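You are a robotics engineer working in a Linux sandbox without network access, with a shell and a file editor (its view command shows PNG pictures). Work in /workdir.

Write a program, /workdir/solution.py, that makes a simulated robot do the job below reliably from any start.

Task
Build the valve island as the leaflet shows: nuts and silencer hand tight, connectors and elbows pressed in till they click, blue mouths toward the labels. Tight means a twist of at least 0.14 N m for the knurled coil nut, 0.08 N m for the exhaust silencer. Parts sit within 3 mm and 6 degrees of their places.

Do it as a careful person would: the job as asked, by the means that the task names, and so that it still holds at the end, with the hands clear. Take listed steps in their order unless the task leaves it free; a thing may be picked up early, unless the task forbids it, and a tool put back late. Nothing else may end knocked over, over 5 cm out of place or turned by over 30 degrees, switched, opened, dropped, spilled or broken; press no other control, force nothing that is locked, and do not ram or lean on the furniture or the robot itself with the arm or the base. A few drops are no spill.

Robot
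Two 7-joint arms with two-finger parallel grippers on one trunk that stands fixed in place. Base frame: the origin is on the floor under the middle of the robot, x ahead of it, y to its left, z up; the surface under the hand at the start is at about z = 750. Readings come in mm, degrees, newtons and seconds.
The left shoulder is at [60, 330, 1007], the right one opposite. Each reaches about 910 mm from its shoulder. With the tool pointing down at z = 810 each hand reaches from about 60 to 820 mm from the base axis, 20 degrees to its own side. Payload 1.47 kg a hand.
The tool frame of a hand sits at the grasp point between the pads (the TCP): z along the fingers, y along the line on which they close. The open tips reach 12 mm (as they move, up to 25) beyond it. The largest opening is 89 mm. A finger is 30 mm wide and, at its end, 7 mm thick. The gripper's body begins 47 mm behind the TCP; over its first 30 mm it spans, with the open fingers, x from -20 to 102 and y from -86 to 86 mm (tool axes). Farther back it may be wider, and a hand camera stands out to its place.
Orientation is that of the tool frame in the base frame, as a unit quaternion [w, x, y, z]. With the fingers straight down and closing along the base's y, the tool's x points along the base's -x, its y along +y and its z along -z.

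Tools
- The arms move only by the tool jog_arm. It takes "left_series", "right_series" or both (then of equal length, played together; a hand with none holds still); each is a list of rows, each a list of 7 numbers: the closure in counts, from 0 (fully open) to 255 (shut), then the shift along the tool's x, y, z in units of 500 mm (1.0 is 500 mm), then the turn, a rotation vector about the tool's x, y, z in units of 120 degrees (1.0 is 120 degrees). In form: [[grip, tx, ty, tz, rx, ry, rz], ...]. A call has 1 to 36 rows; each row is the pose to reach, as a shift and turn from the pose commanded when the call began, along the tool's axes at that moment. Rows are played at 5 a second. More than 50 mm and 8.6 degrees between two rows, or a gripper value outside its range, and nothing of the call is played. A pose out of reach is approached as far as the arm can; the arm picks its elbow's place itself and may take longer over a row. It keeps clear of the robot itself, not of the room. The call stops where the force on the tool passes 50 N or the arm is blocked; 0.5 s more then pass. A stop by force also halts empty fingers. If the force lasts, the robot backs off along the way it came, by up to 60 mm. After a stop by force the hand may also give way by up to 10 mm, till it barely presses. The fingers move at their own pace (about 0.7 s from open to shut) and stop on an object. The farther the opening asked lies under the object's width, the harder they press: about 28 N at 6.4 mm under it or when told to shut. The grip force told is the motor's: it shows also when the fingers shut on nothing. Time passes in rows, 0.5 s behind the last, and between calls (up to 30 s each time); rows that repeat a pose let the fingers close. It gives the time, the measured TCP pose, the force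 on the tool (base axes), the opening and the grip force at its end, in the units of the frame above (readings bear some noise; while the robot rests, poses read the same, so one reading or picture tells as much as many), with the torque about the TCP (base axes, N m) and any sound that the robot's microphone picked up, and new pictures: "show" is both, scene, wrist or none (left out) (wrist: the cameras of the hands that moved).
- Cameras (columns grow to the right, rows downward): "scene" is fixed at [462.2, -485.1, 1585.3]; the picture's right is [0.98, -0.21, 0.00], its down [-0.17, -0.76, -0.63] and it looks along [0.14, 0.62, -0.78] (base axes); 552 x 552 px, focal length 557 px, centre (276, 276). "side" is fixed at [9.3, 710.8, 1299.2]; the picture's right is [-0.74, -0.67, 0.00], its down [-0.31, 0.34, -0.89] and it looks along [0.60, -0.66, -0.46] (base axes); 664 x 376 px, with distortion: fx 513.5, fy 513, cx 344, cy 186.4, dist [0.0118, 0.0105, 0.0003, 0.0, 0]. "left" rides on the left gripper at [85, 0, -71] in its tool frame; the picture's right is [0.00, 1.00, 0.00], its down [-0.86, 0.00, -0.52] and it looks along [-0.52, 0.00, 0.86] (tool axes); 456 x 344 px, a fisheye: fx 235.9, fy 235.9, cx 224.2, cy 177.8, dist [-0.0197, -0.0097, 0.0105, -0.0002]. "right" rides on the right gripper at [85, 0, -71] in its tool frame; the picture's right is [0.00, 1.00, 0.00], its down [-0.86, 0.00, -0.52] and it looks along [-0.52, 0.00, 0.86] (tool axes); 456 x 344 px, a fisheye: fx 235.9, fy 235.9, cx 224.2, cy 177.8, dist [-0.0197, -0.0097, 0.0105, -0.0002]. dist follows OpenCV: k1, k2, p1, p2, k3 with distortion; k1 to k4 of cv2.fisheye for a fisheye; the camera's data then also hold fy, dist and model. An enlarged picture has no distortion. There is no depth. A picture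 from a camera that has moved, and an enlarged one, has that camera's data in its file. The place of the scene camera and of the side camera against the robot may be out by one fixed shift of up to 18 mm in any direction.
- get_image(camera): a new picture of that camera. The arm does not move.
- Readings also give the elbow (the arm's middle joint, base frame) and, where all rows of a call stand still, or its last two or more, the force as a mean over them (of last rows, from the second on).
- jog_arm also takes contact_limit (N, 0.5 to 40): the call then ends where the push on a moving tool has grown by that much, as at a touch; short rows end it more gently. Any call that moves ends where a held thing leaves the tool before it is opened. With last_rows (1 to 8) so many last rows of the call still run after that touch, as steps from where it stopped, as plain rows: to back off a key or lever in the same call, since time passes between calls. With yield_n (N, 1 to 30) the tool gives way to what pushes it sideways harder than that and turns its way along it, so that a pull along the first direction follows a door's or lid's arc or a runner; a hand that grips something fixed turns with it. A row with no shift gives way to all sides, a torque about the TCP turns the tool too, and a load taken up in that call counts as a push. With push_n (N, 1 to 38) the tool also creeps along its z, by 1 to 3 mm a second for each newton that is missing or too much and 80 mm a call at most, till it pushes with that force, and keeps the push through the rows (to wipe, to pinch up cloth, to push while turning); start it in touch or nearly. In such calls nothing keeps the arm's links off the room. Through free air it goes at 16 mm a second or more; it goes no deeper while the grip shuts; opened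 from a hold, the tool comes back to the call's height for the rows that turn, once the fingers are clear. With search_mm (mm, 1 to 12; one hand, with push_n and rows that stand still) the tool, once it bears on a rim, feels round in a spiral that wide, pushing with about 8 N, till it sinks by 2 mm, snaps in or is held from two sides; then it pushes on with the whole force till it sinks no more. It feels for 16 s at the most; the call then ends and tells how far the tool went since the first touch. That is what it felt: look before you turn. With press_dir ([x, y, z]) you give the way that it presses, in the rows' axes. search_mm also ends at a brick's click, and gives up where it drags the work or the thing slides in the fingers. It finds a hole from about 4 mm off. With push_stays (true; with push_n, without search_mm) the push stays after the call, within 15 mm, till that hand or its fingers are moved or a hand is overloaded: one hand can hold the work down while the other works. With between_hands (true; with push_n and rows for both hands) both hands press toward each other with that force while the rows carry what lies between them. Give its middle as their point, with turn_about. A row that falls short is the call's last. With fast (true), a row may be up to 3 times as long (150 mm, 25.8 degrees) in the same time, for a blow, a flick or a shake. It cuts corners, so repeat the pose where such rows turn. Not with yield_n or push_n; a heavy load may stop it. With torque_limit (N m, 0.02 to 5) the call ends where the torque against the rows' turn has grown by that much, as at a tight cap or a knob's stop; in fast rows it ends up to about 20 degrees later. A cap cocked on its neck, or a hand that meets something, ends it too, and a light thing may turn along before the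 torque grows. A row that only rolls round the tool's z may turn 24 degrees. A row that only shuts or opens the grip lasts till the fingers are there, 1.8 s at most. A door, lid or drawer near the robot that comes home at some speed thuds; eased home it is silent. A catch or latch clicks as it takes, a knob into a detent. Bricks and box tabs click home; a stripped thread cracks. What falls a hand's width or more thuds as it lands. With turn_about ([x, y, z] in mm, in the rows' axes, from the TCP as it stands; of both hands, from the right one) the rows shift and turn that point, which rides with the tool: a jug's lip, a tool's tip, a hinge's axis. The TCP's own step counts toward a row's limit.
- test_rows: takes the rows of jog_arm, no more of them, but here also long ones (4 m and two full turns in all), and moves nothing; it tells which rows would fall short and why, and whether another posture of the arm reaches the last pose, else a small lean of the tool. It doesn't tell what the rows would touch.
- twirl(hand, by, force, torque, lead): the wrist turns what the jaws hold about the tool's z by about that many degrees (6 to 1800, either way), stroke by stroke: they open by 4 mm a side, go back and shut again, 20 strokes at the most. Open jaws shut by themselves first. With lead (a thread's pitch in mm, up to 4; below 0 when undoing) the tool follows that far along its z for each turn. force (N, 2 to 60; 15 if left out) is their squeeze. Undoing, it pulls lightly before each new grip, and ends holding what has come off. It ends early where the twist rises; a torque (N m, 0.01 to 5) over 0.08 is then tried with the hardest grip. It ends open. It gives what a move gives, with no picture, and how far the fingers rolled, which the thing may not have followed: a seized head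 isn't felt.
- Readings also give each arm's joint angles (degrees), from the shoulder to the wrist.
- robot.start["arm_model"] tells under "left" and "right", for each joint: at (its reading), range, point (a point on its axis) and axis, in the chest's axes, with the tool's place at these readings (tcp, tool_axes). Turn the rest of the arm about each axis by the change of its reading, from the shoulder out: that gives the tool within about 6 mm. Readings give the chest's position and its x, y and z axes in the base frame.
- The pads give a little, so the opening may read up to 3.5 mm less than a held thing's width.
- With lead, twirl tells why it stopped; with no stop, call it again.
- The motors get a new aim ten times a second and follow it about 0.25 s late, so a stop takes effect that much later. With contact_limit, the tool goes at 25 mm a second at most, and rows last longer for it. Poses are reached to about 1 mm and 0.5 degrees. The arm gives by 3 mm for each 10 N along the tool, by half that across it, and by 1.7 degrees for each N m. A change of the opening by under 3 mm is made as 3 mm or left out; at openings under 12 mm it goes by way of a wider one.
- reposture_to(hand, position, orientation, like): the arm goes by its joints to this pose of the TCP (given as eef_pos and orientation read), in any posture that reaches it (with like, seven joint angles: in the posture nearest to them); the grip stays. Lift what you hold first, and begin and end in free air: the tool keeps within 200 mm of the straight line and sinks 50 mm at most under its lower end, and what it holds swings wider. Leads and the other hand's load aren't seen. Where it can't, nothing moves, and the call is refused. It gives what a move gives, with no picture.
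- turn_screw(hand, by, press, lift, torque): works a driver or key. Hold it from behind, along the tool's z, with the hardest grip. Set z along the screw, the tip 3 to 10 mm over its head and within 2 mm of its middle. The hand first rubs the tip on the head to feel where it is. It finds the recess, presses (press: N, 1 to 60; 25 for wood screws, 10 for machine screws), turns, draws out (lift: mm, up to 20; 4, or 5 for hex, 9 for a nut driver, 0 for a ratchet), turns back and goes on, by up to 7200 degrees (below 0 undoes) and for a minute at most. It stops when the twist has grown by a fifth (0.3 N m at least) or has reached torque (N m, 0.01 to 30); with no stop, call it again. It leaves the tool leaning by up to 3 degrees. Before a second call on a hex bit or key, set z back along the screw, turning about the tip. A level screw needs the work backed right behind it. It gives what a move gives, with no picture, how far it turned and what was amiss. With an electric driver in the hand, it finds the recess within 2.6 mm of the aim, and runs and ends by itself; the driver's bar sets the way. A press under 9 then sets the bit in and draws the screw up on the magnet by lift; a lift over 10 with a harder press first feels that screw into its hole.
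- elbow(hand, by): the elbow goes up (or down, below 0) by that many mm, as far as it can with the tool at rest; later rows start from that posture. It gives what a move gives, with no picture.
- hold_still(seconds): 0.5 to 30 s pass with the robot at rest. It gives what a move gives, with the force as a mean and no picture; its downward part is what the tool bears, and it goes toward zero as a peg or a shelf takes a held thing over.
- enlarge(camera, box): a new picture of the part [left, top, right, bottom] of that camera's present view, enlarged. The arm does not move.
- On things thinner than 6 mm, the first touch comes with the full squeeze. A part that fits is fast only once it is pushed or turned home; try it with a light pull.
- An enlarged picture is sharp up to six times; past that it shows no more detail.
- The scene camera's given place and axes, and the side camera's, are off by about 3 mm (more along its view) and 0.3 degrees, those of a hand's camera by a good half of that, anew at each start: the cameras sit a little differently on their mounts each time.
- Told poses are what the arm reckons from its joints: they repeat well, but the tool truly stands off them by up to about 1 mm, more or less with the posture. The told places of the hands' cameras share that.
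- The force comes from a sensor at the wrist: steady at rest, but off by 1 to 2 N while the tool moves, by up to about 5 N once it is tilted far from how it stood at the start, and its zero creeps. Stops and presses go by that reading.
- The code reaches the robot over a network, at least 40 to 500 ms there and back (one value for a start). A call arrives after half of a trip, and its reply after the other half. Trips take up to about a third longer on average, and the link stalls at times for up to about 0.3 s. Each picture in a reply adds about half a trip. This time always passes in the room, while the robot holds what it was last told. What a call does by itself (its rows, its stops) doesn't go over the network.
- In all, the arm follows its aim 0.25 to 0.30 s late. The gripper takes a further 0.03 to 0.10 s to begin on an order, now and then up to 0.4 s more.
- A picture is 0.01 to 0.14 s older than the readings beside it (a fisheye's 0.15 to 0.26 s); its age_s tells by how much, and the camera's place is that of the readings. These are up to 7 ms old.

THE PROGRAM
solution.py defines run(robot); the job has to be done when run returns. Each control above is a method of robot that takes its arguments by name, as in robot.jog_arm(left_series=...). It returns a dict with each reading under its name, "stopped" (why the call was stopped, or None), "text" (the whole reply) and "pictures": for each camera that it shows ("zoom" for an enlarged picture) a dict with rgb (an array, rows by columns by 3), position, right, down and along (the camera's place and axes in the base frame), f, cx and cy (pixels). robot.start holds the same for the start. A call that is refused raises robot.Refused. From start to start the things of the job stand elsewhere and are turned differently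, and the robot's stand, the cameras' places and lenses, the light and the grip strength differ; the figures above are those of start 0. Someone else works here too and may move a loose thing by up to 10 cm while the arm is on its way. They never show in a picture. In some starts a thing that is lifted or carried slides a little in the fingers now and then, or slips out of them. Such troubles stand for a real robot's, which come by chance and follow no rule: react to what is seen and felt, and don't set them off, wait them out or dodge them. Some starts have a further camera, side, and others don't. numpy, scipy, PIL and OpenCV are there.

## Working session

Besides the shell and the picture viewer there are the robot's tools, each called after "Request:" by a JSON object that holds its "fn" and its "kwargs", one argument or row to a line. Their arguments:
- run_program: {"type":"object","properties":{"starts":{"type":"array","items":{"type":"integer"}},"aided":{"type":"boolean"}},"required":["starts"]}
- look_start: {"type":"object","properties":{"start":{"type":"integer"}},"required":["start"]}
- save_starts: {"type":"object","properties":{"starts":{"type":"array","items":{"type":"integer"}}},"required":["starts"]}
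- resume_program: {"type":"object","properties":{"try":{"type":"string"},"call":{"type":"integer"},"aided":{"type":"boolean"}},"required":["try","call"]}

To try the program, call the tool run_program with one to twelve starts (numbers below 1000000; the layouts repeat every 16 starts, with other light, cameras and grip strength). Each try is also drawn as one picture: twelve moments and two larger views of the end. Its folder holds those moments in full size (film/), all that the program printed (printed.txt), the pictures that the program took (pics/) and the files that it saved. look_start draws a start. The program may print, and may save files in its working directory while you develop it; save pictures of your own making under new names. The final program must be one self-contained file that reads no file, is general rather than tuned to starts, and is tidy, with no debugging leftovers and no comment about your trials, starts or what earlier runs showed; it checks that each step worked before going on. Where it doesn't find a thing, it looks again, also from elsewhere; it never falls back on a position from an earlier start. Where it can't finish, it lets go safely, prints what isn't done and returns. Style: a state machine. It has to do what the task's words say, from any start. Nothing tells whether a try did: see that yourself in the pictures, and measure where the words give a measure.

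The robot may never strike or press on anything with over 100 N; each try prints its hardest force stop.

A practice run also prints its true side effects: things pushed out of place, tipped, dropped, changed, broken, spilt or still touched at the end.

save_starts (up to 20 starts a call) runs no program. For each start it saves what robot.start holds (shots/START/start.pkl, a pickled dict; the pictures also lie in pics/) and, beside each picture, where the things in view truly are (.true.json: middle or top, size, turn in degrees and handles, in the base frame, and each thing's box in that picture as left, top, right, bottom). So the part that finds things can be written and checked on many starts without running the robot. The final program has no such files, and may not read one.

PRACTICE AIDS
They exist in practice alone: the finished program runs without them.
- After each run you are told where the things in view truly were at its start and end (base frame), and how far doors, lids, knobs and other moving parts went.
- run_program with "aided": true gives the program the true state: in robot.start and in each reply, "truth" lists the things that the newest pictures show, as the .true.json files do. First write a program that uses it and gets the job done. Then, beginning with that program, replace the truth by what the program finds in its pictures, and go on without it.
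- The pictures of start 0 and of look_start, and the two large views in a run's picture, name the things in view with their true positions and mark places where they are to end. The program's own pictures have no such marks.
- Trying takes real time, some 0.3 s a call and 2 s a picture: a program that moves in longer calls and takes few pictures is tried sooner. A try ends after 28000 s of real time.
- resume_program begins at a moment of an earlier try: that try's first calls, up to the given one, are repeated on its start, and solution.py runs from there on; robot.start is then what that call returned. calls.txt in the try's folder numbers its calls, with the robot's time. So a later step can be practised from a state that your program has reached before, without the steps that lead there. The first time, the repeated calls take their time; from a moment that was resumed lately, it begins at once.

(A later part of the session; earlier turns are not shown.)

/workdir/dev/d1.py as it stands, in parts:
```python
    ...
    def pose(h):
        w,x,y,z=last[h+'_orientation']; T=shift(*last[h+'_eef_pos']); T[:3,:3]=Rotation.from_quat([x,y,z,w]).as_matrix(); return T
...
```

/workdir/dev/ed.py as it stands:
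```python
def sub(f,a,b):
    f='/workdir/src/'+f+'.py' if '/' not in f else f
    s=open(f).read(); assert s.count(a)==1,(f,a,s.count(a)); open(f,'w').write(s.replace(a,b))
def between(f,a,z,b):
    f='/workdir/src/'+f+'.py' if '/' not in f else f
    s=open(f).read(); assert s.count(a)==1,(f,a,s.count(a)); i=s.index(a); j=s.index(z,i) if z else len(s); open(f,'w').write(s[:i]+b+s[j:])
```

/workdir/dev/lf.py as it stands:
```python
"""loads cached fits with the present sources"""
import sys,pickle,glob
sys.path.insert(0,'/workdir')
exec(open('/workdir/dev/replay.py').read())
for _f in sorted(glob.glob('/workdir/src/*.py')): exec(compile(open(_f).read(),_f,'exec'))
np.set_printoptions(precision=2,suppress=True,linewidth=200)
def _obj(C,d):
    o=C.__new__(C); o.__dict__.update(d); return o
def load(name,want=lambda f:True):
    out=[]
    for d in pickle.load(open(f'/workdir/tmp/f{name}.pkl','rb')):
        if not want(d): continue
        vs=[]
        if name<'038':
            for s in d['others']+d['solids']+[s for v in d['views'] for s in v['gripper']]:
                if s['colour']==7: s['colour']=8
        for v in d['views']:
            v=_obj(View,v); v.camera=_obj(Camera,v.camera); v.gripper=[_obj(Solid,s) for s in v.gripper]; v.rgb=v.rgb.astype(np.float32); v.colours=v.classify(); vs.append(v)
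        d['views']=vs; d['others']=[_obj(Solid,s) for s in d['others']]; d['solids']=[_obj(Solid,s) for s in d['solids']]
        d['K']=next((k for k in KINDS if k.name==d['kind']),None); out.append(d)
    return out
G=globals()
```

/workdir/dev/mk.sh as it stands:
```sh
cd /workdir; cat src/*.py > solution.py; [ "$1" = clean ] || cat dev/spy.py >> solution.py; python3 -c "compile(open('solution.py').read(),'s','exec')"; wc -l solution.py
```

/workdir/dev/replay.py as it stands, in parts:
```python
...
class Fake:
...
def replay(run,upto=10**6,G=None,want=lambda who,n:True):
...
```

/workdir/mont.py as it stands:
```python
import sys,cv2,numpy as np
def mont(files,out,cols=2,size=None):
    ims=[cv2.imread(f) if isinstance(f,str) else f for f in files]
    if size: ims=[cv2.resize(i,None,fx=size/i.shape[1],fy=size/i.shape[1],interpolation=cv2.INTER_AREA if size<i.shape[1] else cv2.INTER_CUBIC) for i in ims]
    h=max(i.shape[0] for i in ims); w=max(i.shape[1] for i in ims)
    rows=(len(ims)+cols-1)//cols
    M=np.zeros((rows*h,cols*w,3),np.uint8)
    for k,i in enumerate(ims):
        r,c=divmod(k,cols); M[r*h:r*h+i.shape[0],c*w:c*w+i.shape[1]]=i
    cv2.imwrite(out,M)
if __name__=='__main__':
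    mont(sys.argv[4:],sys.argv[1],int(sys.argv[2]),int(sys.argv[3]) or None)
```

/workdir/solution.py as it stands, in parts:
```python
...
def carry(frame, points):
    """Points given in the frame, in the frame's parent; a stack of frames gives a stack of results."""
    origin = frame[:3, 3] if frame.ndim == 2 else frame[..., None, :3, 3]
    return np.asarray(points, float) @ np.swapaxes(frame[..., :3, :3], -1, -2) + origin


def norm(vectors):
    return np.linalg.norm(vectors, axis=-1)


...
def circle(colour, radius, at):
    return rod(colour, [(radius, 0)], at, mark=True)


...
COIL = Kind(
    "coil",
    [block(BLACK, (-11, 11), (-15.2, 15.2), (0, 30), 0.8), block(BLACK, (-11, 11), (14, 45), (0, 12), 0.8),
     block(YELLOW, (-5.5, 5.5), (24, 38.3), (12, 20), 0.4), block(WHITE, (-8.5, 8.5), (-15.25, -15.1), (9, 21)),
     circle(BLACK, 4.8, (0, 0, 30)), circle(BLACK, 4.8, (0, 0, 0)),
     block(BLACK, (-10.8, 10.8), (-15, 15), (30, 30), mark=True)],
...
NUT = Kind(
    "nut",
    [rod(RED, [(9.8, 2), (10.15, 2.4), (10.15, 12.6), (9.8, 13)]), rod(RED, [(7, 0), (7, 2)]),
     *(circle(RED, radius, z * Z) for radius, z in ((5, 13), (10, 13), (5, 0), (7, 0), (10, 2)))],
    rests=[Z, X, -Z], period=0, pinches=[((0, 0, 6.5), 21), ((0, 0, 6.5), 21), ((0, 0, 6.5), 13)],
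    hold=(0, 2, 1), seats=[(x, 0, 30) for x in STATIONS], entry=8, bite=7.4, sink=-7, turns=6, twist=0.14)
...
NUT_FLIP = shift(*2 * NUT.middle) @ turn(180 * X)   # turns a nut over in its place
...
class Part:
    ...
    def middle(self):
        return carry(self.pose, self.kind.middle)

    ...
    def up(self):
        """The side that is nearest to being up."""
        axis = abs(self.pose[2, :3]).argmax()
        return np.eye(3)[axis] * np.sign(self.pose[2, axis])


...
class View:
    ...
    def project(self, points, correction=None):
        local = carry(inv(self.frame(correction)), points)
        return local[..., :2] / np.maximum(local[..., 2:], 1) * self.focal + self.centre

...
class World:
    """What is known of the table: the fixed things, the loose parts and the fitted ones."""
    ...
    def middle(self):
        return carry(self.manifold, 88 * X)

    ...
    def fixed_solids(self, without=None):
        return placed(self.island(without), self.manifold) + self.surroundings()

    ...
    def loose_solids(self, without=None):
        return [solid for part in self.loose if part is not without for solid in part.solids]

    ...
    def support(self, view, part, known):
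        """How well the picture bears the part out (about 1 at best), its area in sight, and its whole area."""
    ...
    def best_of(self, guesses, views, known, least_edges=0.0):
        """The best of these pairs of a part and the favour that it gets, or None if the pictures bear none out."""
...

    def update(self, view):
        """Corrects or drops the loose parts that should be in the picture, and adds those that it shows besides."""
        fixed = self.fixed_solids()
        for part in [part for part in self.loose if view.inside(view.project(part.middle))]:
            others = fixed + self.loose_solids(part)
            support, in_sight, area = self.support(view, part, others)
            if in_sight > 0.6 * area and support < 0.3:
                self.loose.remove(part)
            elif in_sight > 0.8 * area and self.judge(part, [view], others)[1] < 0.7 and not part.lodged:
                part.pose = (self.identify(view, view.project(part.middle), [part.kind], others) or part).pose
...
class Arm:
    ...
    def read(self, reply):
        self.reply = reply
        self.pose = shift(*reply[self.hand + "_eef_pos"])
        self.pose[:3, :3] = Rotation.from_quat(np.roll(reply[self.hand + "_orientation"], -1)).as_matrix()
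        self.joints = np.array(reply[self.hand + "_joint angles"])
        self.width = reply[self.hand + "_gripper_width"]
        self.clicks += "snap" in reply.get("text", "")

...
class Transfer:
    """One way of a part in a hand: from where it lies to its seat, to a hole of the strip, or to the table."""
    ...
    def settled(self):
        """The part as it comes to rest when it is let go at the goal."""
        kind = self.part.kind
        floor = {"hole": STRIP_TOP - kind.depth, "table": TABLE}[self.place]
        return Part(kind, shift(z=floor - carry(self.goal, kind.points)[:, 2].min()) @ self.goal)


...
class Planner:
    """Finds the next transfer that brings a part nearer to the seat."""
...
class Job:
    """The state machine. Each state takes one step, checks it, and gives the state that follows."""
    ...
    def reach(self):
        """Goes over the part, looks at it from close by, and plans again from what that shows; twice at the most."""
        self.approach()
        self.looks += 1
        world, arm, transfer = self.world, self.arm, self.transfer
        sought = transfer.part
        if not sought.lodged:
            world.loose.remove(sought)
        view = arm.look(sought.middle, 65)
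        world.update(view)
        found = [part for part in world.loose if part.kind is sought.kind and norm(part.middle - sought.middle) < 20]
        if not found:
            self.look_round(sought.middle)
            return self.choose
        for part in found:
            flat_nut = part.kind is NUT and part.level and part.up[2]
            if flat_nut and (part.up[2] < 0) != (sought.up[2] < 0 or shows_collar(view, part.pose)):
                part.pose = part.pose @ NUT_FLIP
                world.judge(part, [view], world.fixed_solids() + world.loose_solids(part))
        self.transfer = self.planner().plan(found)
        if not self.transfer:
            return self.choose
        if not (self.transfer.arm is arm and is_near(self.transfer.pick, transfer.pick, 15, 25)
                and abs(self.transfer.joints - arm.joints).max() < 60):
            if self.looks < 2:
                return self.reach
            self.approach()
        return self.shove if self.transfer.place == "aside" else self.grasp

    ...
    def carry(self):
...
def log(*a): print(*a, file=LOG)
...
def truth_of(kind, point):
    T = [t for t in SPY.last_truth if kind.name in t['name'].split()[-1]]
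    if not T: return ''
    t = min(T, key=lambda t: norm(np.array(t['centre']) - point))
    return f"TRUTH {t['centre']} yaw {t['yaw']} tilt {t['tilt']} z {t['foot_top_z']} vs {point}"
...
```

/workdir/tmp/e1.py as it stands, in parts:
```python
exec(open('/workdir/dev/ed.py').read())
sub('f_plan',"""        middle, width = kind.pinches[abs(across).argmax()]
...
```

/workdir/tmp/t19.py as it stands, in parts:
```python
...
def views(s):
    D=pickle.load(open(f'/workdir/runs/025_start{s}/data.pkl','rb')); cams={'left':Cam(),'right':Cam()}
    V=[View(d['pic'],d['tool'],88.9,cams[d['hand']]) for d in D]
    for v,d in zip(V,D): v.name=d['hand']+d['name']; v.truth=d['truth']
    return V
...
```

```bash
cd /workdir; sed -n 133,200p runs/046_start97/log.txt | cut -c1-220; cat tmp/m1.py; cat tmp/t43.py | head -40; ls runs/046_start97/pics | head -80 | tr '\n' ' '
```

```text
INJECT state {'forced': True, 'reversed': 0, 'caught': 0, 'at': array([500. , 340. , 760.1])}
release t216 cpu37  
    #133 jog l t217 r2 [500.4 317.1 775.6] F[0.1, 0.2, -0.8] M0.0 w28.9/0.0 J[30, 35, -5, 116, -52, 73, 151]  
    #134 jog l t219 r3 [500.  317.  825.2] F[0.0, 0.4, -1.0] M-0.02 w28.9/0.1 J[31, 28, -6, 117, -51, 77, 147]  
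choose t219 cpu37  
reach t219 cpu37 left nut [500.  340.  760.1] up[1. 0. 0.] -> table [500. 420. 757.] pen0 
    #135 jog l t220 r1 [500.1 317.1 825. ] F[0.0, 0.2, -1.1] M-0.01 w28.9/0.1 J[31, 28, -6, 117, -51, 77, 147]  
    #136 jog l t221 r1 [500.  317.1 839.2] F[0.3, 0.0, -1.0] M0.02 w28.9/0.1 J[31, 26, -6, 117, -51, 78, 146]  
    #137 rep l t223 r4 [500.3 353.5 839.8] F[0.4, 0.5, -0.7] M-0.03 w28.9/0.0 J[-15, 12, -1, 127, 36, 56, 51]  
INJECT reversed
reach t225 cpu37 left nut [504.  337.8 760.1] up[1. 0. 0.] -> table [500. 420. 757.] pen0 
    #140 jog l t226 r2 [500.3 353.1 839.8] F[0.3, 0.4, -0.8] M-0.03 w28.9/0.1 J[-15, 12, -1, 127, 36, 56, 51]  
    #141 rep l t229 r4 [503.4 325.  839.3] F[0.2, 0.4, -0.7] M0.0 w28.9/0.1 J[10, 11, 3, 129, -38, 53, -53]  
    COLLAR #143 reach real False said False TRUTH [504.0, 338.0, 761.0] yaw -2.0 tilt 90 z [747.0, 774.0] vs [504.9 343.5 756.5]
    #144 jog l t232 r2 [503.3 325.2 839.4] F[0.1, 0.2, -0.7] M-0.01 w28.9/0.1 J[10, 11, 2, 129, -38, 53, -53]  
    #145 rep l t234 r2 [505.  343.3 837.2] F[0.3, 0.5, -1.0] M0.0 w28.9/0.2 J[0, 7, -2, 132, 0, 41, -33]  
grasp t234 cpu38 left nut [504.9 343.5 756.5] up[0. 0. 1.] -> seat [513.2  61.6 812. ] pen0 TRUTH [504.0, 338.0, 761.0] yaw -2.0 tilt 90 z [747.0, 774.0] vs [504.9 343.5 756.5]
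    #146 jog l t235 r1 [504.6 343.4 821.5] F[0.2, 0.1, -0.9] M0.0 w28.9/0.2 J[0, 8, -2, 133, 0, 38, -33]  
    #147 jog l t237 r3 [504.3 343.3 776.9] F[0.2, 0.3, -0.7] M0.0 w28.9/0.1 J[0, 15, -2, 134, 0, 31, -33] {'contact_limit': 5.0} 
    #148 jog l t238 r3 [504.3 343.3 776.9] F[0.2, 0.4, -0.7] M0.0 w13.3/27.9 J[0, 15, -2, 134, 0, 31, -33]  
SETBACK grasp the part isn't held as it should be
recover t238 cpu38  
    #149 jog l t240 r2 [504.3 343.3 776.9] F[0.3, 0.3, -0.8] M0.0 w28.5/0.0 J[0, 15, -2, 134, 0, 31, -33]  
    #150 jog l t245 r6 [504.2 343.2 890.1] F[0.4, 0.4, -0.9] M-0.01 w28.9/0.1 J[0, 1, -2, 130, 0, 50, -33] {'contact_limit': 28.0} 
search t245 cpu38  
    #151 rep l t247 r3 [ 375.5  334.9 1109.8] F[0.0, 0.3, -0.8] M0.0 w28.5/0.1 J[-1, -31, 0, 122, 0, 88, -1]  
    #152 jog l t248 r1 [ 375.6  335.  1109.6] F[0.3, 0.5, -0.8] M0.0 w88.4/0.1 J[-1, -31, 0, 122, 0, 89, -1]  
    #157 rep l t253 r2 [ 511.2  335.1 1089.8] F[0.3, 0.4, -0.6] M-0.02 w88.8/0.1 J[-1, -17, 0, 119, 0, 64, -1]  
    #162 rep l t257 r2 [ 652.3  334.8 1076.5] F[0.1, 0.7, -1.0] M-0.05 w88.4/0.1 J[-1, 1, 0, 110, 0, 40, -1]  
    #167 rep l t262 r2 [ 304.6  443.8 1017.5] F[0.1, 0.3, -0.7] M0.0 w88.4/0.0 J[-25, -42, 0, 144, 0, 78, -1]  
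    #168 rep r t263 r2 [ 376.1 -334.9 1110.1] F[0.1, 0.0, 0.2] M-0.01 w30.0/0.2 J[-1, -31, 0, 122, 0, 89, -1]  
    #169 jog r t265 r1 [ 376.1 -334.7 1110. ] F[-0.1, -0.3, -0.3] M0.0 w88.8/0.1 J[-1, -31, 0, 122, 0, 89, -1]  
    #174 rep r t269 r1 [ 511.6 -335.1 1090. ] F[0.4, -0.1, -0.1] M-0.01 w88.8/0.0 J[-1, -17, 0, 119, 0, 64, -1]  
    #179 rep r t274 r1 [ 652.1 -335.1 1076.4] F[0.1, -0.2, -0.1] M0.02 w88.8/0.1 J[-1, 0, 0, 110, 0, 40, -1]  
    #184 jog r t282 r3 [ 651.8 -335.1 1076.9] F[0.0, 0.3, -0.3] M-0.02 w88.8/0.2 J[-1, 0, 0, 110, 0, 40, -1]  
    #185 rep r t285 r2 [ 539.7  -48.8 1001.9] F[0.3, -0.3, -0.5] M0.01 w88.8/0.0 J[28, 16, 2, 92, -1, 73, -109]  
    #188 rep r t290 r3 [ 485.6  -49.4 1002. ] F[0.0, -0.1, -0.4] M0.01 w88.8/0.0 J[36, 6, -3, 104, 0, 70, -7]  
    #191 rep r t294 r3 [ 495.5    4.  1002.2] F[0.3, 0.0, 0.1] M0.0 w88.8/0.1 J[39, 14, -2, 93, 1, 72, 97]  
    #194 rep r t300 r5 [ 305.4 -444.3 1018.3] F[0.2, -0.2, -0.3] M0.01 w88.8/0.0 J[-26, -42, 1, 144, 0, 78, 96]  
    #195 jog l t301 r1 [ 304.9  444.  1017.5] F[0.2, 0.5, -0.6] M0.0 w88.8/0.1 J[-25, -42, 0, 144, 0, 78, -1]  
    #196 rep l t304 r4 [512.7 374.6 980.2] F[0.2, 0.6, -0.6] M0.0 w88.8/0.2 J[-5, -3, 0, 118, 0, 65, -106]  
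    #199 rep l t308 r4 [470.9 340.4 979.5] F[0.3, 0.6, -0.6] M0.0 w88.4/0.1 J[-4, -12, 2, 127, 0, 64, -2]  
    #202 rep l t312 r3 [512.8 305.5 980.1] F[0.8, 0.7, -0.8] M-0.01 w88.8/0.0 J[-3, -3, 6, 118, 0, 65, 103]  
    [513.2  61.6 782. ] [630.6 -92.7 772. ] [('connector', [436, -218, 761]), ('connector', [308, -162, 761]), ('connector', [291, -255, 761]), ('elbow', [370, -64, 757]), ('connector', [545, -373, 761]), ('silencer', [5
choose t314 cpu48  
reach t314 cpu48 left nut [507.  341.2 760.1] up[1. 0. 0.] -> table [500. 420. 757.] pen0 
    #205 jog l t317 r5 [512.5 305.8 980. ] F[0.2, 0.5, -0.7] M0.0 w29.6/0.1 J[-3, -3, 6, 118, 0, 65, 103]  
    #206 rep l t319 r3 [513.4 353.  839.4] F[0.4, 0.7, -0.5] M0.01 w29.6/0.1 J[-16, 22, 3, 111, 22, 70, 36]  
INJECT reversed
reach t321 cpu49 left nut [506.9 342.2 760.1] up[1. 0. 0.] -> table [500. 300. 757.] pen0 
    #209 jog l t322 r2 [513.1 352.1 839.4] F[0.5, 0.6, -0.6] M-0.01 w29.6/0.1 J[-16, 22, 3, 111, 22, 70, 36]  
    #210 rep l t325 r3 [499.7 331.2 839.6] F[0.3, 0.8, -0.7] M-0.02 w29.6/0.0 J[3, 2, 5, 142, -53, 35, -70]  
    COLLAR #212 reach real False said False TRUTH [507.0, 342.0, 761.0] yaw -32.0 tilt 90 z [747.0, 774.0] vs [510.3 346.7 756.5]
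    #213 jog l t328 r2 [499.6 331.6 839.6] F[0.3, 0.6, -0.7] M-0.01 w29.6/0.1 J[3, 2, 5, 142, -53, 35, -70]  
    #214 rep l t330 r2 [510.5 347.1 837.1] F[0.4, 0.5, -0.7] M-0.01 w29.6/0.0 J[-4, 8, 2, 131, 0, 42, -51]  
grasp t330 cpu49 left nut [510.3 346.7 756.5] up[0. 0. 1.] -> seat [513.2  61.6 812. ] pen0 TRUTH [507.0, 342.0, 761.0] yaw -32.0 tilt 90 z [747.0, 774.0] vs [510.3 346.7 756.5]
    #215 jog l t331 r1 [510.4 347.  822.4] F[0.5, 0.6, -0.6] M0.0 w29.6/0.1 J[-4, 10, 2, 132, 0, 39, -51]  
    #216 jog l t333 r3 [510.1 346.6 776.4] F[0.2, 0.7, -0.5] M0.0 w29.6/0.1 J[-4, 16, 2, 133, -1, 32, -50] {'contact_limit': 5.0} 
    #217 jog l t335 r2 [510.  346.6 776.3] F[0.4, 0.6, -0.6] M0.0 w12.9/27.8 J[-4, 16, 2, 133, -1, 32, -50]  
SETBACK grasp the part isn't held as it should be
recover t335 cpu49  
    #218 jog l t336 r2 [510.  346.6 776.3] F[0.4, 0.5, -0.5] M0.0 w28.5/0.1 J[-4, 16, 2, 133, -1, 32, -50]  
    #219 jog l t341 r6 [510.2 346.9 890.5] F[0.4, 0.4, -0.8] M0.0 w28.5/0.0 J[-4, 2, 2, 128, 0, 50, -51] {'contact_limit': 28.0} 
search t341 cpu49  
    #220 rep l t344 r4 [ 375.7  195.3 1110.3] F[0.4, 0.5, -0.9] M-0.01 w28.5/0.0 J[23, -25, 0, 118, 0, 88, 23]  
    #221 jog l t345 r2 [ 375.9  195.4 1110.4] F[0.5, 0.5, -0.7] M0.0 w88.8/0.0 J[23, -25, 0, 118, 0, 88, 23]  
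    #226 rep l t349 r2 [ 511.3  195.3 1089.4] F[0.5, 0.6, -1.0] M-0.02 w88.8/0.1 J[20, -13, -1, 114, -5, 64, 21]  
    #231 rep l t354 r2 [ 652.2  194.5 1077.4] F[0.5, 0.5, -0.5] M-0.04 w88.8/0.1 J[17, 4, -2, 105, -10, 42, 20]  
import sys,cv2,numpy as np,glob
run=sys.argv[1]; ims=[]
for k in sys.argv[2:]:
    im=cv2.resize(cv2.imread(f'/workdir/runs/{run}/pics/{int(k):03d}_zoom.png'),(440,440)); cv2.putText(im,k,(5,22),0,.8,(0,255,255),2); ims.append(im)
while len(ims)%4: ims.append(ims[0]*0)
cv2.imwrite('/workdir/tmp/o.png',np.vstack([np.hstack(ims[i:i+4]) for i in range(0,len(ims),4)]))
exec(open('/workdir/tmp/t12.py').read().split("if __name__")[0])
cv2.setNumThreads(1)
import io,contextlib
for r in sys.argv[1:]:
    D=drops(r); D=[d for d in D if d['half']==160]
    for d in D[-3:]:
        w=world_of(d); w.loose=[]; t0=time.time()
        w.examine(d['views'],d['point'])
        s=io.StringIO()
        with contextlib.redirect_stdout(s): compare(w,d,135)
        L=s.getvalue().split('\n')
        print(r,'%.0fs'%(time.time()-t0),len(L)-1,'parts;',[l.strip() for l in L if 'BAD' in l or 'MISSED' in l or 'FALSE' in l],'far',[(p.kind.name,p.middle.round().tolist()) for p in w.loose if p.lodged and norm((p.middle-d['point'])[:2])>135],flush=True)
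000_left.json 000_left.png 000_right.json 000_right.png 000_scene.json 000_scene.png 000_side.json 000_side.png 005_zoom.json 005_zoom.png 007_zoom.json 007_zoom.png 010_zoom.json 010_zoom.png 013_zoom.json 013_zoom.png 016_zoom.json 016_zoom.png 018_zoom.json 018_zoom.png 025_zoom.json 025_zoom.png 027_zoom.json 027_zoom.png 030_zoom.json 030_zoom.png 033_zoom.json 033_zoom.png 036_zoom.json 036_zoom.png 038_zoom.json 038_zoom.png 042_zoom.json 042_zoom.png 046_zoom.json 046_zoom.png 049_zoom.json 049_zoom.png 054_zoom.json 054_zoom.png 060_zoom.json 060_zoom.png 064_zoom.json 064_zoom.png 068_zoom.json 068_zoom.png 073_zoom.json 073_zoom.png 078_zoom.json 078_zoom.png 082_zoom.json 082_zoom.png 085_zoom.json 085_zoom.png 090_zoom.json 090_zoom.png 101_zoom.json 101_zoom.png 108_zoom.json 108_zoom.png 114_zoom.json 114_zoom.png 119_zoom.json 119_zoom.png 129_zoom.json 129_zoom.png 139_zoom.json 139_zoom.png 144_zoom.json 144_zoom.png 154_zoom.json 154_zoom.png 164_zoom.json 164_zoom.png 169_zoom.json 169_zoom.png 181_zoom.json 181_zoom.png 183_zoom.json 183_zoom.png 
```

```bash
cd /workdir; cat dev/spy.py; cat dev/ld.py; sed -n 1,235p src/c_vision.py
```

```text
# ---- practice only
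import pickle, time, sys, traceback
np.set_printoptions(precision=1, suppress=True, linewidth=200)
import collections
REAL = collections.Counter()
LOG = open('log.txt', 'w', buffering=1)
def log(*a): print(*a, file=LOG)
class Spy:
    def __init__(s, robot):
        s._r = robot; s.start = robot.start; s.Refused = robot.Refused; s.n = 0; s.last_truth = []; s.time = 0
        s.rec = open('replies.pkl', 'wb') if type(robot).__name__ != 'Fake' else None
        s.keep(robot.start)
    def keep(s, r):
        if s.rec:
            if isinstance(r, dict): r = dict(r, pictures={k: dict(p, rgb=cv2.imencode('.png', p['rgb'])[1]) for k, p in r.get('pictures', {}).items()})
            pickle.dump(r, s.rec); s.rec.flush()
    def __getattr__(s, name):
        def call(**k):
            s.n += 1; t0 = time.time()
            try: r = getattr(s._r, name)(**k)
            except s.Refused as e:
                s.keep(str(e)); log(f'    #{s.n} {name} REFUSED {str(e)[:150]}'); raise
            REAL[name + '+search' * ('search_mm' in k)] += time.time() - t0
            s.keep(r); s.time = r.get('time', s.time)
            if isinstance(r.get('truth'), list): s.last_truth = r['truth']
            if name not in ('enlarge', 'hold_still'):
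                h = k.get('hand') or ('left' if 'left_series' in k else 'right')
                extra = [l for l in r['text'].split('\n') if 'heard' in l or 'reach' in l]
                log(f"    #{s.n} {name[:3]} {h[0]} t{r['time']:.0f} r{time.time()-t0:.0f} {np.array(r[h+'_eef_pos'])} F{r[h+'_force']} M{r[h+'_wrist_torque'][2]} w{r[h+'_gripper_width']}/{r[h+'_gripper_force']} J{np.round(r[h+'_joint angles']).astype(int).tolist()}",
                    {a: b for a, b in k.items() if ('limit' in a or a in ('fast', 'search_mm')) and b} or '', (r['stopped'] or '').replace('the force on the tool changed by as much as was asked; the commanded pose','CONTACT')[:70], *extra)
            return r
        return call
_fit = fit
def fit(solids, pose, views, others, spread, about=None, *a, **k):
    out = _fit(solids, pose, views, others, spread, about, *a, **k)
    who = sys._getframe(1).f_code.co_name
    if who not in ('identify', 'update', 'locate', 'judge'):
        A = shift(*pose[:3, 3]) if about is None else about; D = inv(A) @ out[0] @ inv(pose) @ A
        log(f'    fit {who} #{SPY.n} support {out[1]:.2f} moved {D[:3, 3]} {turn_vector(D)}')
    return out
def truth_of(kind, point):
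    T = [t for t in SPY.last_truth if kind.name in t['name'].split()[-1]]
    if not T: return ''
    t = min(T, key=lambda t: norm(np.array(t['centre']) - point))
    return f"TRUTH {t['centre']} yaw {t['yaw']} tilt {t['tilt']} z {t['foot_top_z']} vs {point}"
def _safely(f):
    try: f()
    except Exception: log('LOGGER', traceback.format_exc()[-300:].replace('\n', ' '))
def _wrap(name):
    old = getattr(Job, name)
    def state(self):
        t = self.transfer
        def before():
            log(f'{name} t{SPY.time:.0f} cpu{time.process_time():.0f}', f'{t.arm.hand} {t.part.kind.name} {t.part.middle} up{t.part.up} -> {t.place} {t.goal[:3,3]} pen{t.grasp.penalty:.0f}' if name in ('reach', 'grasp') else '',
                truth_of(t.part.kind, t.part.middle) if name == 'grasp' else '')
        def after():
            if name == 'align': log('   ', truth_of(t.part.kind, carry(self.arm.pose @ t.held, t.part.kind.middle)), 'goal', t.goal[:3, 3], round(yaw_of(t.goal), 1))
            if name in ('lower', 'press', 'feel'): log(f'    height {self.height():.1f} off {(self.arm.pose - self.target)[:2, 3]}')
            if name == 'inspect': log('   ', truth_of(t.part.kind, carry(t.goal, t.part.kind.middle)))
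            if name in ('calibrate', 'search', 'survey', 'look_closer', 'shove'): log('   ', self.world.manifold[:3, 3], self.world.strip[:3, 3], [(p.kind.name + '*' * int(p.lodged), p.middle.round().astype(int).tolist()) for p in self.world.loose], 'riddles', [r.round().tolist() for r in self.world.riddles])
        _safely(before)
        try: nxt = old(self)
        except Setback as e: log('SETBACK', name, e); raise
        _safely(after)
        return nxt
    state.__name__ = name
    setattr(Job, name, state)
for _n in 'survey calibrate search look_closer choose reach shove grasp carry align lower feel back_off unjam press screw release inspect put_down recover review withdraw'.split():
    if hasattr(Job, _n): _wrap(_n)
def run(robot):
    global SPY, JOB
    SPY = Spy(robot); JOB = Job(SPY)
    try: JOB.run()
    except Exception: log(traceback.format_exc()); raise
    log(f'END t{SPY.time:.0f} cpu{time.process_time():.0f} calls {SPY.n} real { {k: round(v) for k, v in REAL.items()} }')
exec(open('/workdir/dev/lf.py').read())
KN={k.name:k for k in KINDS}
def drops(run):
    out=[]
    for d in pickle.load(open(f'/workdir/runs/{run}/drops.pkl','rb')):
        vs=[]
        for v in d['views']:
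            v=_obj(View,v); v.camera=_obj(Camera,v.camera); v.gripper=[_obj(Solid,s) for s in v.gripper]; v.rgb=v.rgb.astype(np.float32); v.colours=v.classify(); vs.append(v)
        d['views']=vs; out.append(d)
    return out
def world_of(d):
    w=World(); w.manifold,w.fixture,w.strip=d['manifold'],d['fixture'],d['strip']; w.leaflet=[_obj(Solid,s) for s in d['leaflet']]
    w.table=np.unpackbits(d['table'])[:CELLS.shape[0]*CELLS.shape[1]].reshape(CELLS.shape[:2])>0
    w.clutter=np.full(CELLS.shape[:2],TABLE,np.float32); w.settle()
    for s,f in zip(w.slots,d['filled']): s.filled=f
    w.loose=[Part(KN[n],p) for n,p in d['loose']]
    return w
def bgr(v): return np.uint8(np.clip(v.rgb,0,255))[...,::-1].copy()
RUNS=['038_start108','038_start110','038_start97','038_start99']


# ------------------------------------------------------------------------------------------ vision

# For each colour: log red/green, log blue/green and log brightness against the table, then their spreads.
PALETTE = np.array([[0.0, 0.0, 0.0, 0.08, 0.07, 0.35],
                    [0.35, 0.1, -1.0, 0.18, 0.13, 0.3],
                    [0.47, 0.1, 0.5, 0.1, 0.1, 0.4],
                    [1.6, 0.1, -0.2, 0.4, 0.2, 0.4],
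                    [-0.3, 0.7, -0.2, 0.3, 0.25, 0.4],
                    [0.65, -0.9, 0.0, 0.15, 0.3, 0.5],
                    [0.95, -0.5, 0.0, 0.2, 0.25, 0.4]], np.float32)


class View:
    """An undistorted picture of a hand's camera, with the likelihood of each colour in it."""

    def __init__(self, picture, tool, opening, camera):
        self.told = frame_of(picture["right"], picture["down"], picture["along"], picture["position"])
        self.tool, self.camera = tool, camera
        self.focal, self.centre = picture["f"], np.array([picture["cx"], picture["cy"]]) - 0.5
        self.size = np.array(picture["rgb"].shape[1::-1])
        self.rgb = cv2.GaussianBlur(picture["rgb"].astype(np.float32), (0, 0), 0.8)
        self.gripper = placed([block(ANY, *box) for box in finger_boxes(opening) + HAND_BOXES[:1]], tool)
        self.colours = self.classify()

    def features(self):
        red, green, blue = np.moveaxis(np.log(self.rgb + 8), 2, 0)
        features = np.dstack([red - green, blue - green, np.log(self.rgb.mean(2) + 8)])
        table = (abs(features[..., :2] - self.camera.table[:2]) < 0.16).all(2) & (features[..., 2] > 4)
        if table.mean() > 0.15:
            self.camera.table = np.median(features[table], axis=0)
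        return features - self.camera.table

    def classify(self):
        """Metal is the bluish share of what is white."""
        features = self.features()
        likelihood = np.dstack([(1 + (((features - row[:3]) / row[3:]) ** 2).sum(2) / 6) ** -4.5 / row[3:].prod()
                                for row in PALETTE])
        likelihood /= likelihood.sum(2, keepdims=True)
        bluish = 0.5 + 0.5 * np.tanh((cv2.GaussianBlur(features[..., 1] - features[..., 0], (0, 0), 1) + 0.405) / 0.03)
        return np.dstack([likelihood, likelihood[..., WHITE] * bluish])

    def frame(self, correction=None):
        correction = self.camera.correction if correction is None else correction
        return self.tool @ correction @ inv(self.tool) @ self.told

    @property
    def eye(self):
        return self.frame()[:3, 3]

    def project(self, points, correction=None):
        local = carry(inv(self.frame(correction)), points)
        return local[..., :2] / np.maximum(local[..., 2:], 1) * self.focal + self.centre

    def rays(self, pixels):
        return np.c_[(pixels - self.centre) / self.focal, np.ones(len(pixels))] @ self.frame()[:3, :3].T

    def lattice(self, step):
        return np.stack(np.meshgrid(*(np.arange(0.0, size, step) for size in self.size)), -1)

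    def inside(self, pixels, margin=0):
        return ((pixels >= margin) & (pixels <= self.size - 1 - margin)).all(-1)


def sample(image, pixels):
    """The image's values at a table of pixels."""
    pixels = pixels.astype(np.float32)
    return np.dstack([cv2.remap(np.ascontiguousarray(image[..., k:k + 4]), pixels[..., 0], pixels[..., 1],
                                cv2.INTER_LINEAR, borderMode=cv2.BORDER_REPLICATE)
                      for k in range(0, image.shape[2], 4)])


def gains(seen, expected):
    """For each colour, how much better than the expected one it explains what is seen."""
    seen = np.concatenate([seen, np.zeros_like(seen[..., :1])], -1)
    explained = np.take_along_axis(seen, expected[..., None], -1)
    gain = seen + 0.25 * (1 - seen[..., [GREEN]]) * (expected == GREEN)[..., None] - explained - 0.1
    gain[expected == ANY] = gain[..., ANY] = gain[..., GREEN] = 0
    gain[..., WHITE] -= seen[..., METAL] * (expected == METAL)
    gain[..., METAL] = gain[..., WHITE]
    return gain.astype(np.float32)


def round_brush(radius):
    return cv2.getStructuringElement(cv2.MORPH_ELLIPSE, (2 * round(radius) + 1,) * 2)


def grid(centre, half, step):
    steps = np.arange(-int(half / step), int(half / step) + 1) * step
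    return np.stack(np.meshgrid(steps, steps, [0], indexing="ij"), -1)[:, :, 0] + centre


def best_matches(solids, poses, eye, gain, points, half):
    """Slides each pose's look over a level grid of gains; gives its best place, gain and area, the best first."""
    step, centre = points[1, 0, 0] - points[0, 0, 0], points[len(points) // 2, points.shape[1] // 2]
    window = grid(centre, half, step)
    back = inv(np.array(poses))
    eyes = carry(back, [eye])
    directions = carry(back, window.reshape(-1, 3)) - eyes
    looks = cast(solids, np.broadcast_to(eyes, directions.shape).reshape(-1, 3), directions.reshape(-1, 3))[0]
    colours = sorted({solid.colour for solid in solids} - {ANY})
    matches = []
    for pose, look in zip(poses, looks.reshape(len(poses), *window.shape[:2])):
        score = sum(cv2.matchTemplate(np.ascontiguousarray(gain[..., colour]), (look == colour).astype(np.float32),
                                      cv2.TM_CCORR) for colour in colours) * step ** 2
        move = (np.array(np.unravel_index(score.argmax(), score.shape)) - np.array(score.shape) // 2) * step
        matches.append((shift(*move) @ pose, score.max(), np.isin(look, colours).sum() * step ** 2))
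    return sorted(matches, key=lambda match: -match[1])


def distinct(poses, angle):
    """The indices of the poses that are turned by this angle or more from each one chosen before."""
    chosen = []
    for index, pose in enumerate(poses):
        if not any(is_near(pose, poses[other], np.inf, angle) for other in chosen):
            chosen.append(index)
    return chosen


def outline(view, solids, others, spacing=4):
    """Points on the solids' visible outlines, their outward normals in the picture, and the colours on both sides."""
    pieces = []
    for solid in solids:
        pixels = view.project(solid.points)
        hull = cv2.convexHull(pixels.astype(np.float32), returnPoints=False)[:, 0]
        hull = np.r_[hull, hull[0]]
        sides = np.diff(pixels[hull], axis=0)
        ends = np.r_[0, np.cumsum(norm(sides))]
        stops = np.arange(spacing / 2, min(ends[-1], 8000), spacing)
        sides = sides[np.searchsorted(ends, stops) - 1]
        pieces.append((np.stack([np.interp(stops, ends, values) for values in solid.points[hull].T], 1),
                       sides[:, ::-1] * (1, -1) / norm(sides)[:, None],
                       np.full(len(stops), solid.colour), np.full(len(stops), solid.mark)))
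    points, normals, inner, mark = map(np.concatenate, zip(*pieces))
    pixels, scene = view.project(points), solids + others + view.gripper
    within, (outer, far), beyond = (cast(scene, view.eye, view.rays(pixels + normals * step)) for step in (-2, 1.5, 5))
    keep = ((far > norm(points - view.eye) - 2) & (within[0] == inner) & ((outer == inner) == mark) & (beyond[0] == outer)
            & (inner != ANY) & (outer != ANY) & view.inside(pixels, 5))
    return points[keep], normals[keep], inner[keep], outer[keep]


def find_edges(view, pixels, normals, inner, outer, reach):
    """How far along each normal the picture has the edge, and how clear it is (0 to 1)."""
    offsets = np.arange(-reach - 3, reach + 3.1, 0.5)
    lines = pixels[:, None] + normals[:, None] * offsets[:, None]
    along = normals[:, None, ::-1] * (1, -1)
    profile = sum(sample(view.rgb, lines + along * aside) for aside in (-1.5, 0, 1.5)) / 3
    slope = norm(profile[:, 2:] - profile[:, :-2])[:, 5:-5]
    rows, offsets = np.arange(len(pixels)), offsets[6:-6]
    colours = sample(view.colours, lines)
    inside, outside = colours[rows, :, inner], colours[rows, :, outer]
    change = np.maximum(inside[:, :-12] - inside[:, 12:], outside[:, 12:] - outside[:, :-12])
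    agrees = np.where((inner == outer)[:, None], np.maximum(inside[:, :-12], inside[:, 12:]), change).clip(0.15, 1)
    peak = np.pad((slope[:, 1:-1] >= slope[:, :-2]) & (slope[:, 1:-1] >= slope[:, 2:]), ((0, 0), (1, 1)))
    clarity = peak * agrees * slope ** 2 / (slope ** 2 + 16)
    best = (clarity * slope ** 0.25 * np.exp(-0.5 * (offsets / reach) ** 2))[:, 1:-1].argmax(1) + 1
    before, at, after = slope[rows, best - 1], slope[rows, best], slope[rows, best + 1]
    fine = np.clip(0.5 * (before - after) / np.minimum(before - 2 * at + after, -1e-6), -1, 1)
    return offsets[best] + 0.5 * fine, clarity[rows, best]


def nudge(values):
    return shift(*values[:3]) @ turn(values[3:])


def fit(solids, pose, views, others, spread, about=None, reaches=(4, 2.5, 1.5, 1), camera_spread=(0,) * 6):
    """Moves the pose until the solids' outlines lie on the pictures' edges.

    The spreads tell how far it may be off along and around the axes of the frame `about`; with a camera
    spread the camera's correction is fitted too. Gives the pose and the share of outline that found its edge.
    """
    about = shift(*pose[:3, 3]) if about is None else about
    spread = np.r_[spread, camera_spread]
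    free = np.flatnonzero(spread)
    values, correction = np.zeros(12), views[0].camera.correction

    def moved(values):
        return about @ nudge(values[:6]) @ inv(about) @ pose

    def misses(values, marks):
        corrected = correction @ nudge(values[6:]) if any(camera_spread) else None
        return np.concatenate([((view.project(carry(moved(values), points), corrected) - edges) * normals).sum(1) * scale
                               for view, points, edges, normals, scale in marks])

    for reach in reaches:
        marks, clarity = [], []
        for view in views:
            points, normals, inner, outer = outline(view, placed(solids, moved(values)), others)
            if len(points) > 5:
                pixels = view.project(points)
                scale = carry(inv(view.frame()), points)[:, 2] / view.focal
                offsets, clear = find_edges(view, pixels, normals, inner, outer, max(3, round(reach / scale.mean())))
                marks.append((view, carry(inv(moved(values)), points), pixels + normals * offsets[:, None], normals, scale))
                clarity.append(clear)
        if not marks:
            return moved(values), 0.0
        clarity = np.concatenate(clarity)
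        tolerance = max(0.25, reach / 4)
        miss = misses(values, marks)
        slopes = np.stack([(misses(values + 0.01 * np.eye(12)[k], marks) - miss) / 0.01 for k in free], 1)
        change = np.zeros(len(free))
        for _ in range(8):
            weight = clarity / (tolerance ** 2 + (miss + slopes @ change) ** 2) * min(1, 60 * len(marks) / len(miss))
            stiffness = 1 / (spread[free] ** 2 + 0.25 * (values[free] + change) ** 2)
            change = -np.linalg.solve((slopes.T * weight) @ slopes + np.diag(stiffness),
                                      (slopes.T * weight) @ miss + stiffness * values[free])
        values[free] += change
        if any(camera_spread):
            views[0].camera.correction = correction @ nudge(values[6:])
    pixel = np.concatenate([mark[4] for mark in marks])
    return moved(values), float(np.mean(clarity * (abs(miss + slopes @ change) < np.maximum(0.6, 1.2 * pixel))))


def best_fit(fits):
    return max(fits, key=lambda found: found[1])


class Clue:
    """What a picture shows beyond the known things."""

    def __init__(self, view, known):
        pixels = view.lattice(2)
        expected, far = cast(known + view.gripper, view.eye, view.rays(pixels.reshape(-1, 2)))
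        self.view, self.far = view, far.reshape(pixels.shape[:2])
        self.gain = gains(sample(view.colours, pixels), expected.reshape(self.far.shape))
        size = view.focal / 200
        self.broad = cv2.GaussianBlur(cv2.morphologyEx(self.gain, cv2.MORPH_OPEN, round_brush(size)), (0, 0), size).clip(0)

    def at(self, points, colours, broad=False):
        """The gains of these colours at the points, if asked only those of broad patches; none where out of sight."""
        pixels = self.view.project(points)
        column, row = np.moveaxis(np.clip(pixels + 1, 0, self.view.size - 1).astype(int) // 2, -1, 0)
        in_sight = self.view.inside(pixels) & (norm(points - self.view.eye) < self.far[row, column] + 2)
        return (self.broad if broad else self.gain)[row, column, colours] * in_sight
```

```bash
cd /workdir; python3 tmp/m1.py 046_start97 119 139 144 209 213 2>&1 | tail -2; ls runs/046_start97/pics | grep png | tr '\n' ' '; cat dev/lf.py; ls dev; head -30 dev/replay.py 2>/dev/null
```

```text
cv2.error: OpenCV(4.12.0) /io/opencv/modules/imgproc/src/resize.cpp:4208: error: (-215:Assertion failed) !ssize.empty() in function 'resize'

000_left.png 000_right.png 000_scene.png 000_side.png 005_zoom.png 007_zoom.png 010_zoom.png 013_zoom.png 016_zoom.png 018_zoom.png 025_zoom.png 027_zoom.png 030_zoom.png 033_zoom.png 036_zoom.png 038_zoom.png 042_zoom.png 046_zoom.png 049_zoom.png 054_zoom.png 060_zoom.png 064_zoom.png 068_zoom.png 073_zoom.png 078_zoom.png 082_zoom.png 085_zoom.png 090_zoom.png 101_zoom.png 108_zoom.png 114_zoom.png 119_zoom.png 129_zoom.png 139_zoom.png 144_zoom.png 154_zoom.png 164_zoom.png 169_zoom.png 181_zoom.png 183_zoom.png 186_zoom.png 188_zoom.png 192_zoom.png 194_zoom.png 199_zoom.png 201_zoom.png 204_zoom.png 207_zoom.png 210_zoom.png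 212_zoom.png 216_zoom.png 220_zoom.png 223_zoom.png 229_zoom.png 232_zoom.png 235_zoom.png 240_zoom.png 244_zoom.png 256_zoom.png 258_zoom.png 261_zoom.png 263_zoom.png 266_zoom.png 268_zoom.png 273_zoom.png 275_zoom.png 278_zoom.png 280_zoom.png 283_zoom.png 285_zoom.png 290_zoom.png 293_zoom.png 296_zoom.png 301_zoom.png 305_zoom.png 308_zoom.png 313_zoom.png 317_zoom.png 328_zoom.png 338_zoom.png 346_zoom.png 397_zoom.png """loads cached fits with the present sources"""
import sys,pickle,glob
sys.path.insert(0,'/workdir')
exec(open('/workdir/dev/replay.py').read())
for _f in sorted(glob.glob('/workdir/src/*.py')): exec(compile(open(_f).read(),_f,'exec'))
np.set_printoptions(precision=2,suppress=True,linewidth=200)
def _obj(C,d):
    o=C.__new__(C); o.__dict__.update(d); return o
def load(name,want=lambda f:True):
    out=[]
    for d in pickle.load(open(f'/workdir/tmp/f{name}.pkl','rb')):
        if not want(d): continue
        vs=[]
        if name<'038':
            for s in d['others']+d['solids']+[s for v in d['views'] for s in v['gripper']]:
                if s['colour']==7: s['colour']=8
        for v in d['views']:
            v=_obj(View,v); v.camera=_obj(Camera,v.camera); v.gripper=[_obj(Solid,s) for s in v.gripper]; v.rgb=v.rgb.astype(np.float32); v.colours=v.classify(); vs.append(v)
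        d['views']=vs; d['others']=[_obj(Solid,s) for s in d['others']]; d['solids']=[_obj(Solid,s) for s in d['solids']]
        d['K']=next((k for k in KINDS if k.name==d['kind']),None); out.append(d)
    return out
G=globals()
a_geo_old.py
an.py
ba.py
base0.py
base1.py
brief.sh
cache.py
d1.py
drop.py
e1.py
e10.py
e11.py
e12.py
e2.py
e3.py
e4.py
e5.py
e6.py
e7.py
e8.py
e9.py
ed.py
end.py
inject.py
inject2.py
ins.py
k1.py
ld.py
lf.py
m1.py
m2.py
m3.py
m4.py
m5.py
met.py
mk.sh
replay.py
spy.py
sum.py
t1.py
t10.py
t2.py
t3.py
t4.py
t5.py
t6.py
t7.py
t8.py
t9.py
twist.py
txt.py
vis0.py
x_search.py
"""replay(run) re-runs that run's own solution on its recorded replies; FITS collects the calls of fit."""
import sys,os,pickle,glob,copy
sys.path.insert(0,'/workdir')
import numpy as np, cv2
from mont import mont
class Done(BaseException): pass
class Fake:
    replay=True
    class Refused(Exception): pass
    def __init__(s,d,upto): s.f=open(d+'/replies.pkl','rb'); s.n=-1; s.upto=upto; s.start=s.next()
    def next(s):
        s.n+=1
        if s.n>s.upto: raise Done
        try: r=pickle.load(s.f)
        except EOFError: raise Done
        if isinstance(r,str): raise s.Refused(r)
        r['pictures']={k:dict(p,rgb=cv2.imdecode(p['rgb'],1)) for k,p in r['pictures'].items()}
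        return r
    def __getattr__(s,n): return lambda **k: s.next()
def replay(run,upto=10**6,G=None,want=lambda who,n:True):
    d=glob.glob(f'/workdir/runs/{run}*')[0]; G=G if G is not None else {}; os.chdir('/workdir/tmp')
    exec(compile(open(d+'/solution.py').read(),d+'/solution.py','exec'),G)
    FITS=[]; inner=G['_fit']
    def hook(solids,pose,views,others,spread,about=None,*a,**k):
        out=inner(solids,pose,views,others,spread,about,*a,**k); who=sys._getframe(2).f_code.co_name
        if who not in('identify','update','locate') and want(who,G['SPY'].n):
            vs=[copy.copy(v) for v in views]
            for v in vs: v.gripper=list(v.gripper); v.camera=copy.deepcopy(v.camera)
            FITS.append(dict(who=who,n=G['SPY'].n,solids=solids,pose=pose,views=vs,others=others,spread=spread,about=about,out=out,truth=getattr(G['SPY'],'last_truth',None)))
        return out
```

```bash
cd /workdir; cat > tmp/t51.py <<'E'
import sys,os,pickle,copy
exec(open('/workdir/dev/replay.py').read())
d='/workdir/runs/046_start97'; G={}; os.chdir('/workdir/tmp')
exec(compile(open(d+'/solution.py').read(),'s','exec'),G)
W=G['World']; oj=W.judge; ims=[]
def judge(self,part,views,known):
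    out=oj(self,part,views,known)
    n=G['SPY'].n
    if n in (139,143,208,212,253,257) and part.kind.name=='nut':
        print(n,part.middle.round(1),part.up,np.round(out,2),np.round(self.support(views[0],part,known),2))
        im=np.uint8(np.clip(views[0].rgb,0,255))[...,::-1].copy()
        pts=G['outline'](views[0],part.solids,known)[0]
        for p in views[0].project(pts): cv2.circle(im,tuple(int(round(x)) for x in p),1,(0,255,255),-1)
        c=views[0].project(part.middle).astype(int); h=90
        ims.append(cv2.resize(im[max(c[1]-h,0):c[1]+h,max(c[0]-h,0):c[0]+h],(300,300)))
    return out
W.judge=judge
try: G['run'](Fake(d,258))
except Done: pass
while len(ims)%5: ims.append(ims[0]*0)
cv2.imwrite('/workdir/tmp/o.png',np.vstack([np.hstack(ims[i:i+5]) for i in range(0,len(ims),5)]))
E
time python3 tmp/t51.py
```

```text
139 [373.7 185.3 756.5] [0. 0. 1.] [810.1   0.8] [  0.9 658.9 658.9]
139 [504.  335.9 756.5] [0. 0. 1.] [524.2   0.6] [  0.9 557.2 557.2]
139 [504.  337.8 760.2] [1. 0. 0.] [732.1   0.9] [  0.9 572.5 572.5]
139 [504.1 339.8 760.2] [1. 0. 0.] [588.5   0.7] [  0.9 557.5 557.5]
139 [505.  337.7 760.2] [1. 0. 0.] [566.2   0.6] [  0.9 533.7 533.7]
139 [503.8 330.2 756.5] [-0. -0. -1.] [504.8   0.5] [  0.9 560.9 560.9]
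143 [504.9 343.5 756.5] [0. 0. 1.] [542.9   0.6] [  0.9 560.1 560.1]
143 [504.2 339.6 760.2] [1. 0. 0.] [672.    0.8] [  0.9 572.8 572.8]
143 [504.2 337.5 760.2] [1. 0. 0.] [642.6   0.8] [  0.9 554.  554. ]
143 [505.6 340.7 760.2] [1. 0. 0.] [533.9   0.6] [  0.9 517.8 517.8]
143 [504.3 346.7 756.5] [-0. -0. -1.] [547.1   0.5] [  0.9 564.1 564.1]
grasp: the part isn't held as it should be
208 [505.9 340.5 756.5] [0. 0. 1.] [521.2   0.5] [  0.9 568.2 568.2]
208 [506.9 342.2 760.2] [1. 0. 0.] [744.    0.9] [  0.9 589.3 589.3]
208 [508.  343.9 760.2] [1. 0. 0.] [601.6   0.7] [  0.9 569.9 569.9]
208 [507.7 341.5 760.2] [1. 0. 0.] [565.2   0.6] [  0.9 546.4 546.4]
208 [503.8 335.6 756.5] [-0. -0. -1.] [537.6   0.5] [  0.9 571.6 571.6]
212 [510.3 346.7 756.5] [0. 0. 1.] [580.9   0.6] [  0.9 578.  578. ]
212 [507.9 343.3 760.2] [1. 0. 0.] [707.2   0.8] [  0.9 599.5 599.5]
212 [506.8 341.5 760.2] [1. 0. 0.] [679.6   0.8] [  0.9 579.8 579.8]
212 [506.9 344.2 760.2] [1. 0. 0.] [551.3   0.6] [  1.  534.6 534.6]
212 [511.8 349.2 756.5] [-0. -0. -1.] [584.7   0.6] [  0.9 578.  578. ]
grasp: the part isn't held as it should be
real	0m49.901s
user	1m9.655s
sys	0m0.481s
```

```bash
cd /workdir; cat > tmp/e2.py <<'E'
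exec(open('/workdir/dev/ed.py').read())
sub('g_job',"""        for part in found:
            flat_nut = part.kind is NUT and part.level and part.up[2]
            if flat_nut and (part.up[2] < 0) != (sought.up[2] < 0 or shows_collar(view, part.pose)):
                part.pose = part.pose @ NUT_FLIP
                world.judge(part, [view], world.fixed_solids() + world.loose_solids(part))
""","""        for part in found:
            if part.kind is NUT and part.level and part.up[2]:
                world.check_flat_nut(part, sought, view)
""")
sub('d_world',"""    def update(self, view):
""",'''    def check_flat_nut(self, nut, believed, view):
        """A nut looks much the same whichever way it lies, so what was believed of it before counts too."""
        known = self.fixed_solids() + self.loose_solids(nut)
        if not believed.up[2]:
            nut.pose = (self.best_of([(nut, 1), (believed, 1)], [view], known) or nut).pose
        if nut.up[2] and (nut.up[2] < 0) != (believed.up[2] < 0 or shows_collar(view, nut.pose)):
            nut.pose = nut.pose @ NUT_FLIP
            self.judge(nut, [view], known)

    def update(self, view):
''')
E
python3 tmp/e2.py
cat > dev/inject3.py <<'E'

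# ---- practice only: turns a nut over on purpose and blinds the collar test
_shows, _update, _plan_, _release, _choose, _flip = shows_collar, World.update, Planner.plan, Job.release, Job.choose, Transfer.flip_nut
S = dict(phase=0, at=None, mode=None)
def shows_collar(view, pose):
    real, who = _shows(view, pose), sys._getframe(1).f_code.co_name
    said = real
    if S['mode'] is None: S['mode'] = 'thread' if pose[0, 3] < 500 else 'hand'
    if S['phase'] == 0:
        if real: S['phase'] = 1
        else: said = True
    if S['phase'] == 1 and (who != 'measure_hold' or S['mode'] == 'thread'): said = False
    log(f'    COLLAR #{SPY.n} {who} real {real} said {said}', S, truth_of(NUT, carry(pose, NUT.middle)))
    return said
def update_(self, view):
    _update(self, view)
    if sys._getframe(1).f_code.co_name == 'reach' and S['phase'] == 0:
        for p in self.loose:
            if p.kind is NUT and not p.up[2] and norm(p.middle - JOB.transfer.part.middle) < 20: p.pose = p.pose @ NUT_FLIP; log('INJECT reversed')
def plan_(self, parts):
    if S['at'] is not None: parts = [p for p in parts if norm(p.middle - S['at']) < 45] or parts
    return _plan_(self, parts)
def release_(self):
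    t = self.transfer
    if t.part.kind is NUT and t.place == 'table':
        S['at'] = t.settled().middle
        log('INJECT state', S)
    return _release(self)
def flip_(self): S['phase'] = 2; log('INJECT caught'); _flip(self)
def choose_(self):
    s = self.world.slots
    if s[1].kind is COIL: s.insert(1, s.pop(4))
    if s[1].filled: return self.withdraw
    return _choose(self)
release_.__name__, choose_.__name__ = 'release', 'choose'
World.update, Planner.plan, Job.release, Job.choose, Transfer.flip_nut = update_, plan_, release_, choose_, flip_
E
sh dev/mk.sh && cat dev/inject3.py >> solution.py; python3 -c "compile(open('solution.py').read(),'s','exec')"
```

```text
2040 solution.py
```

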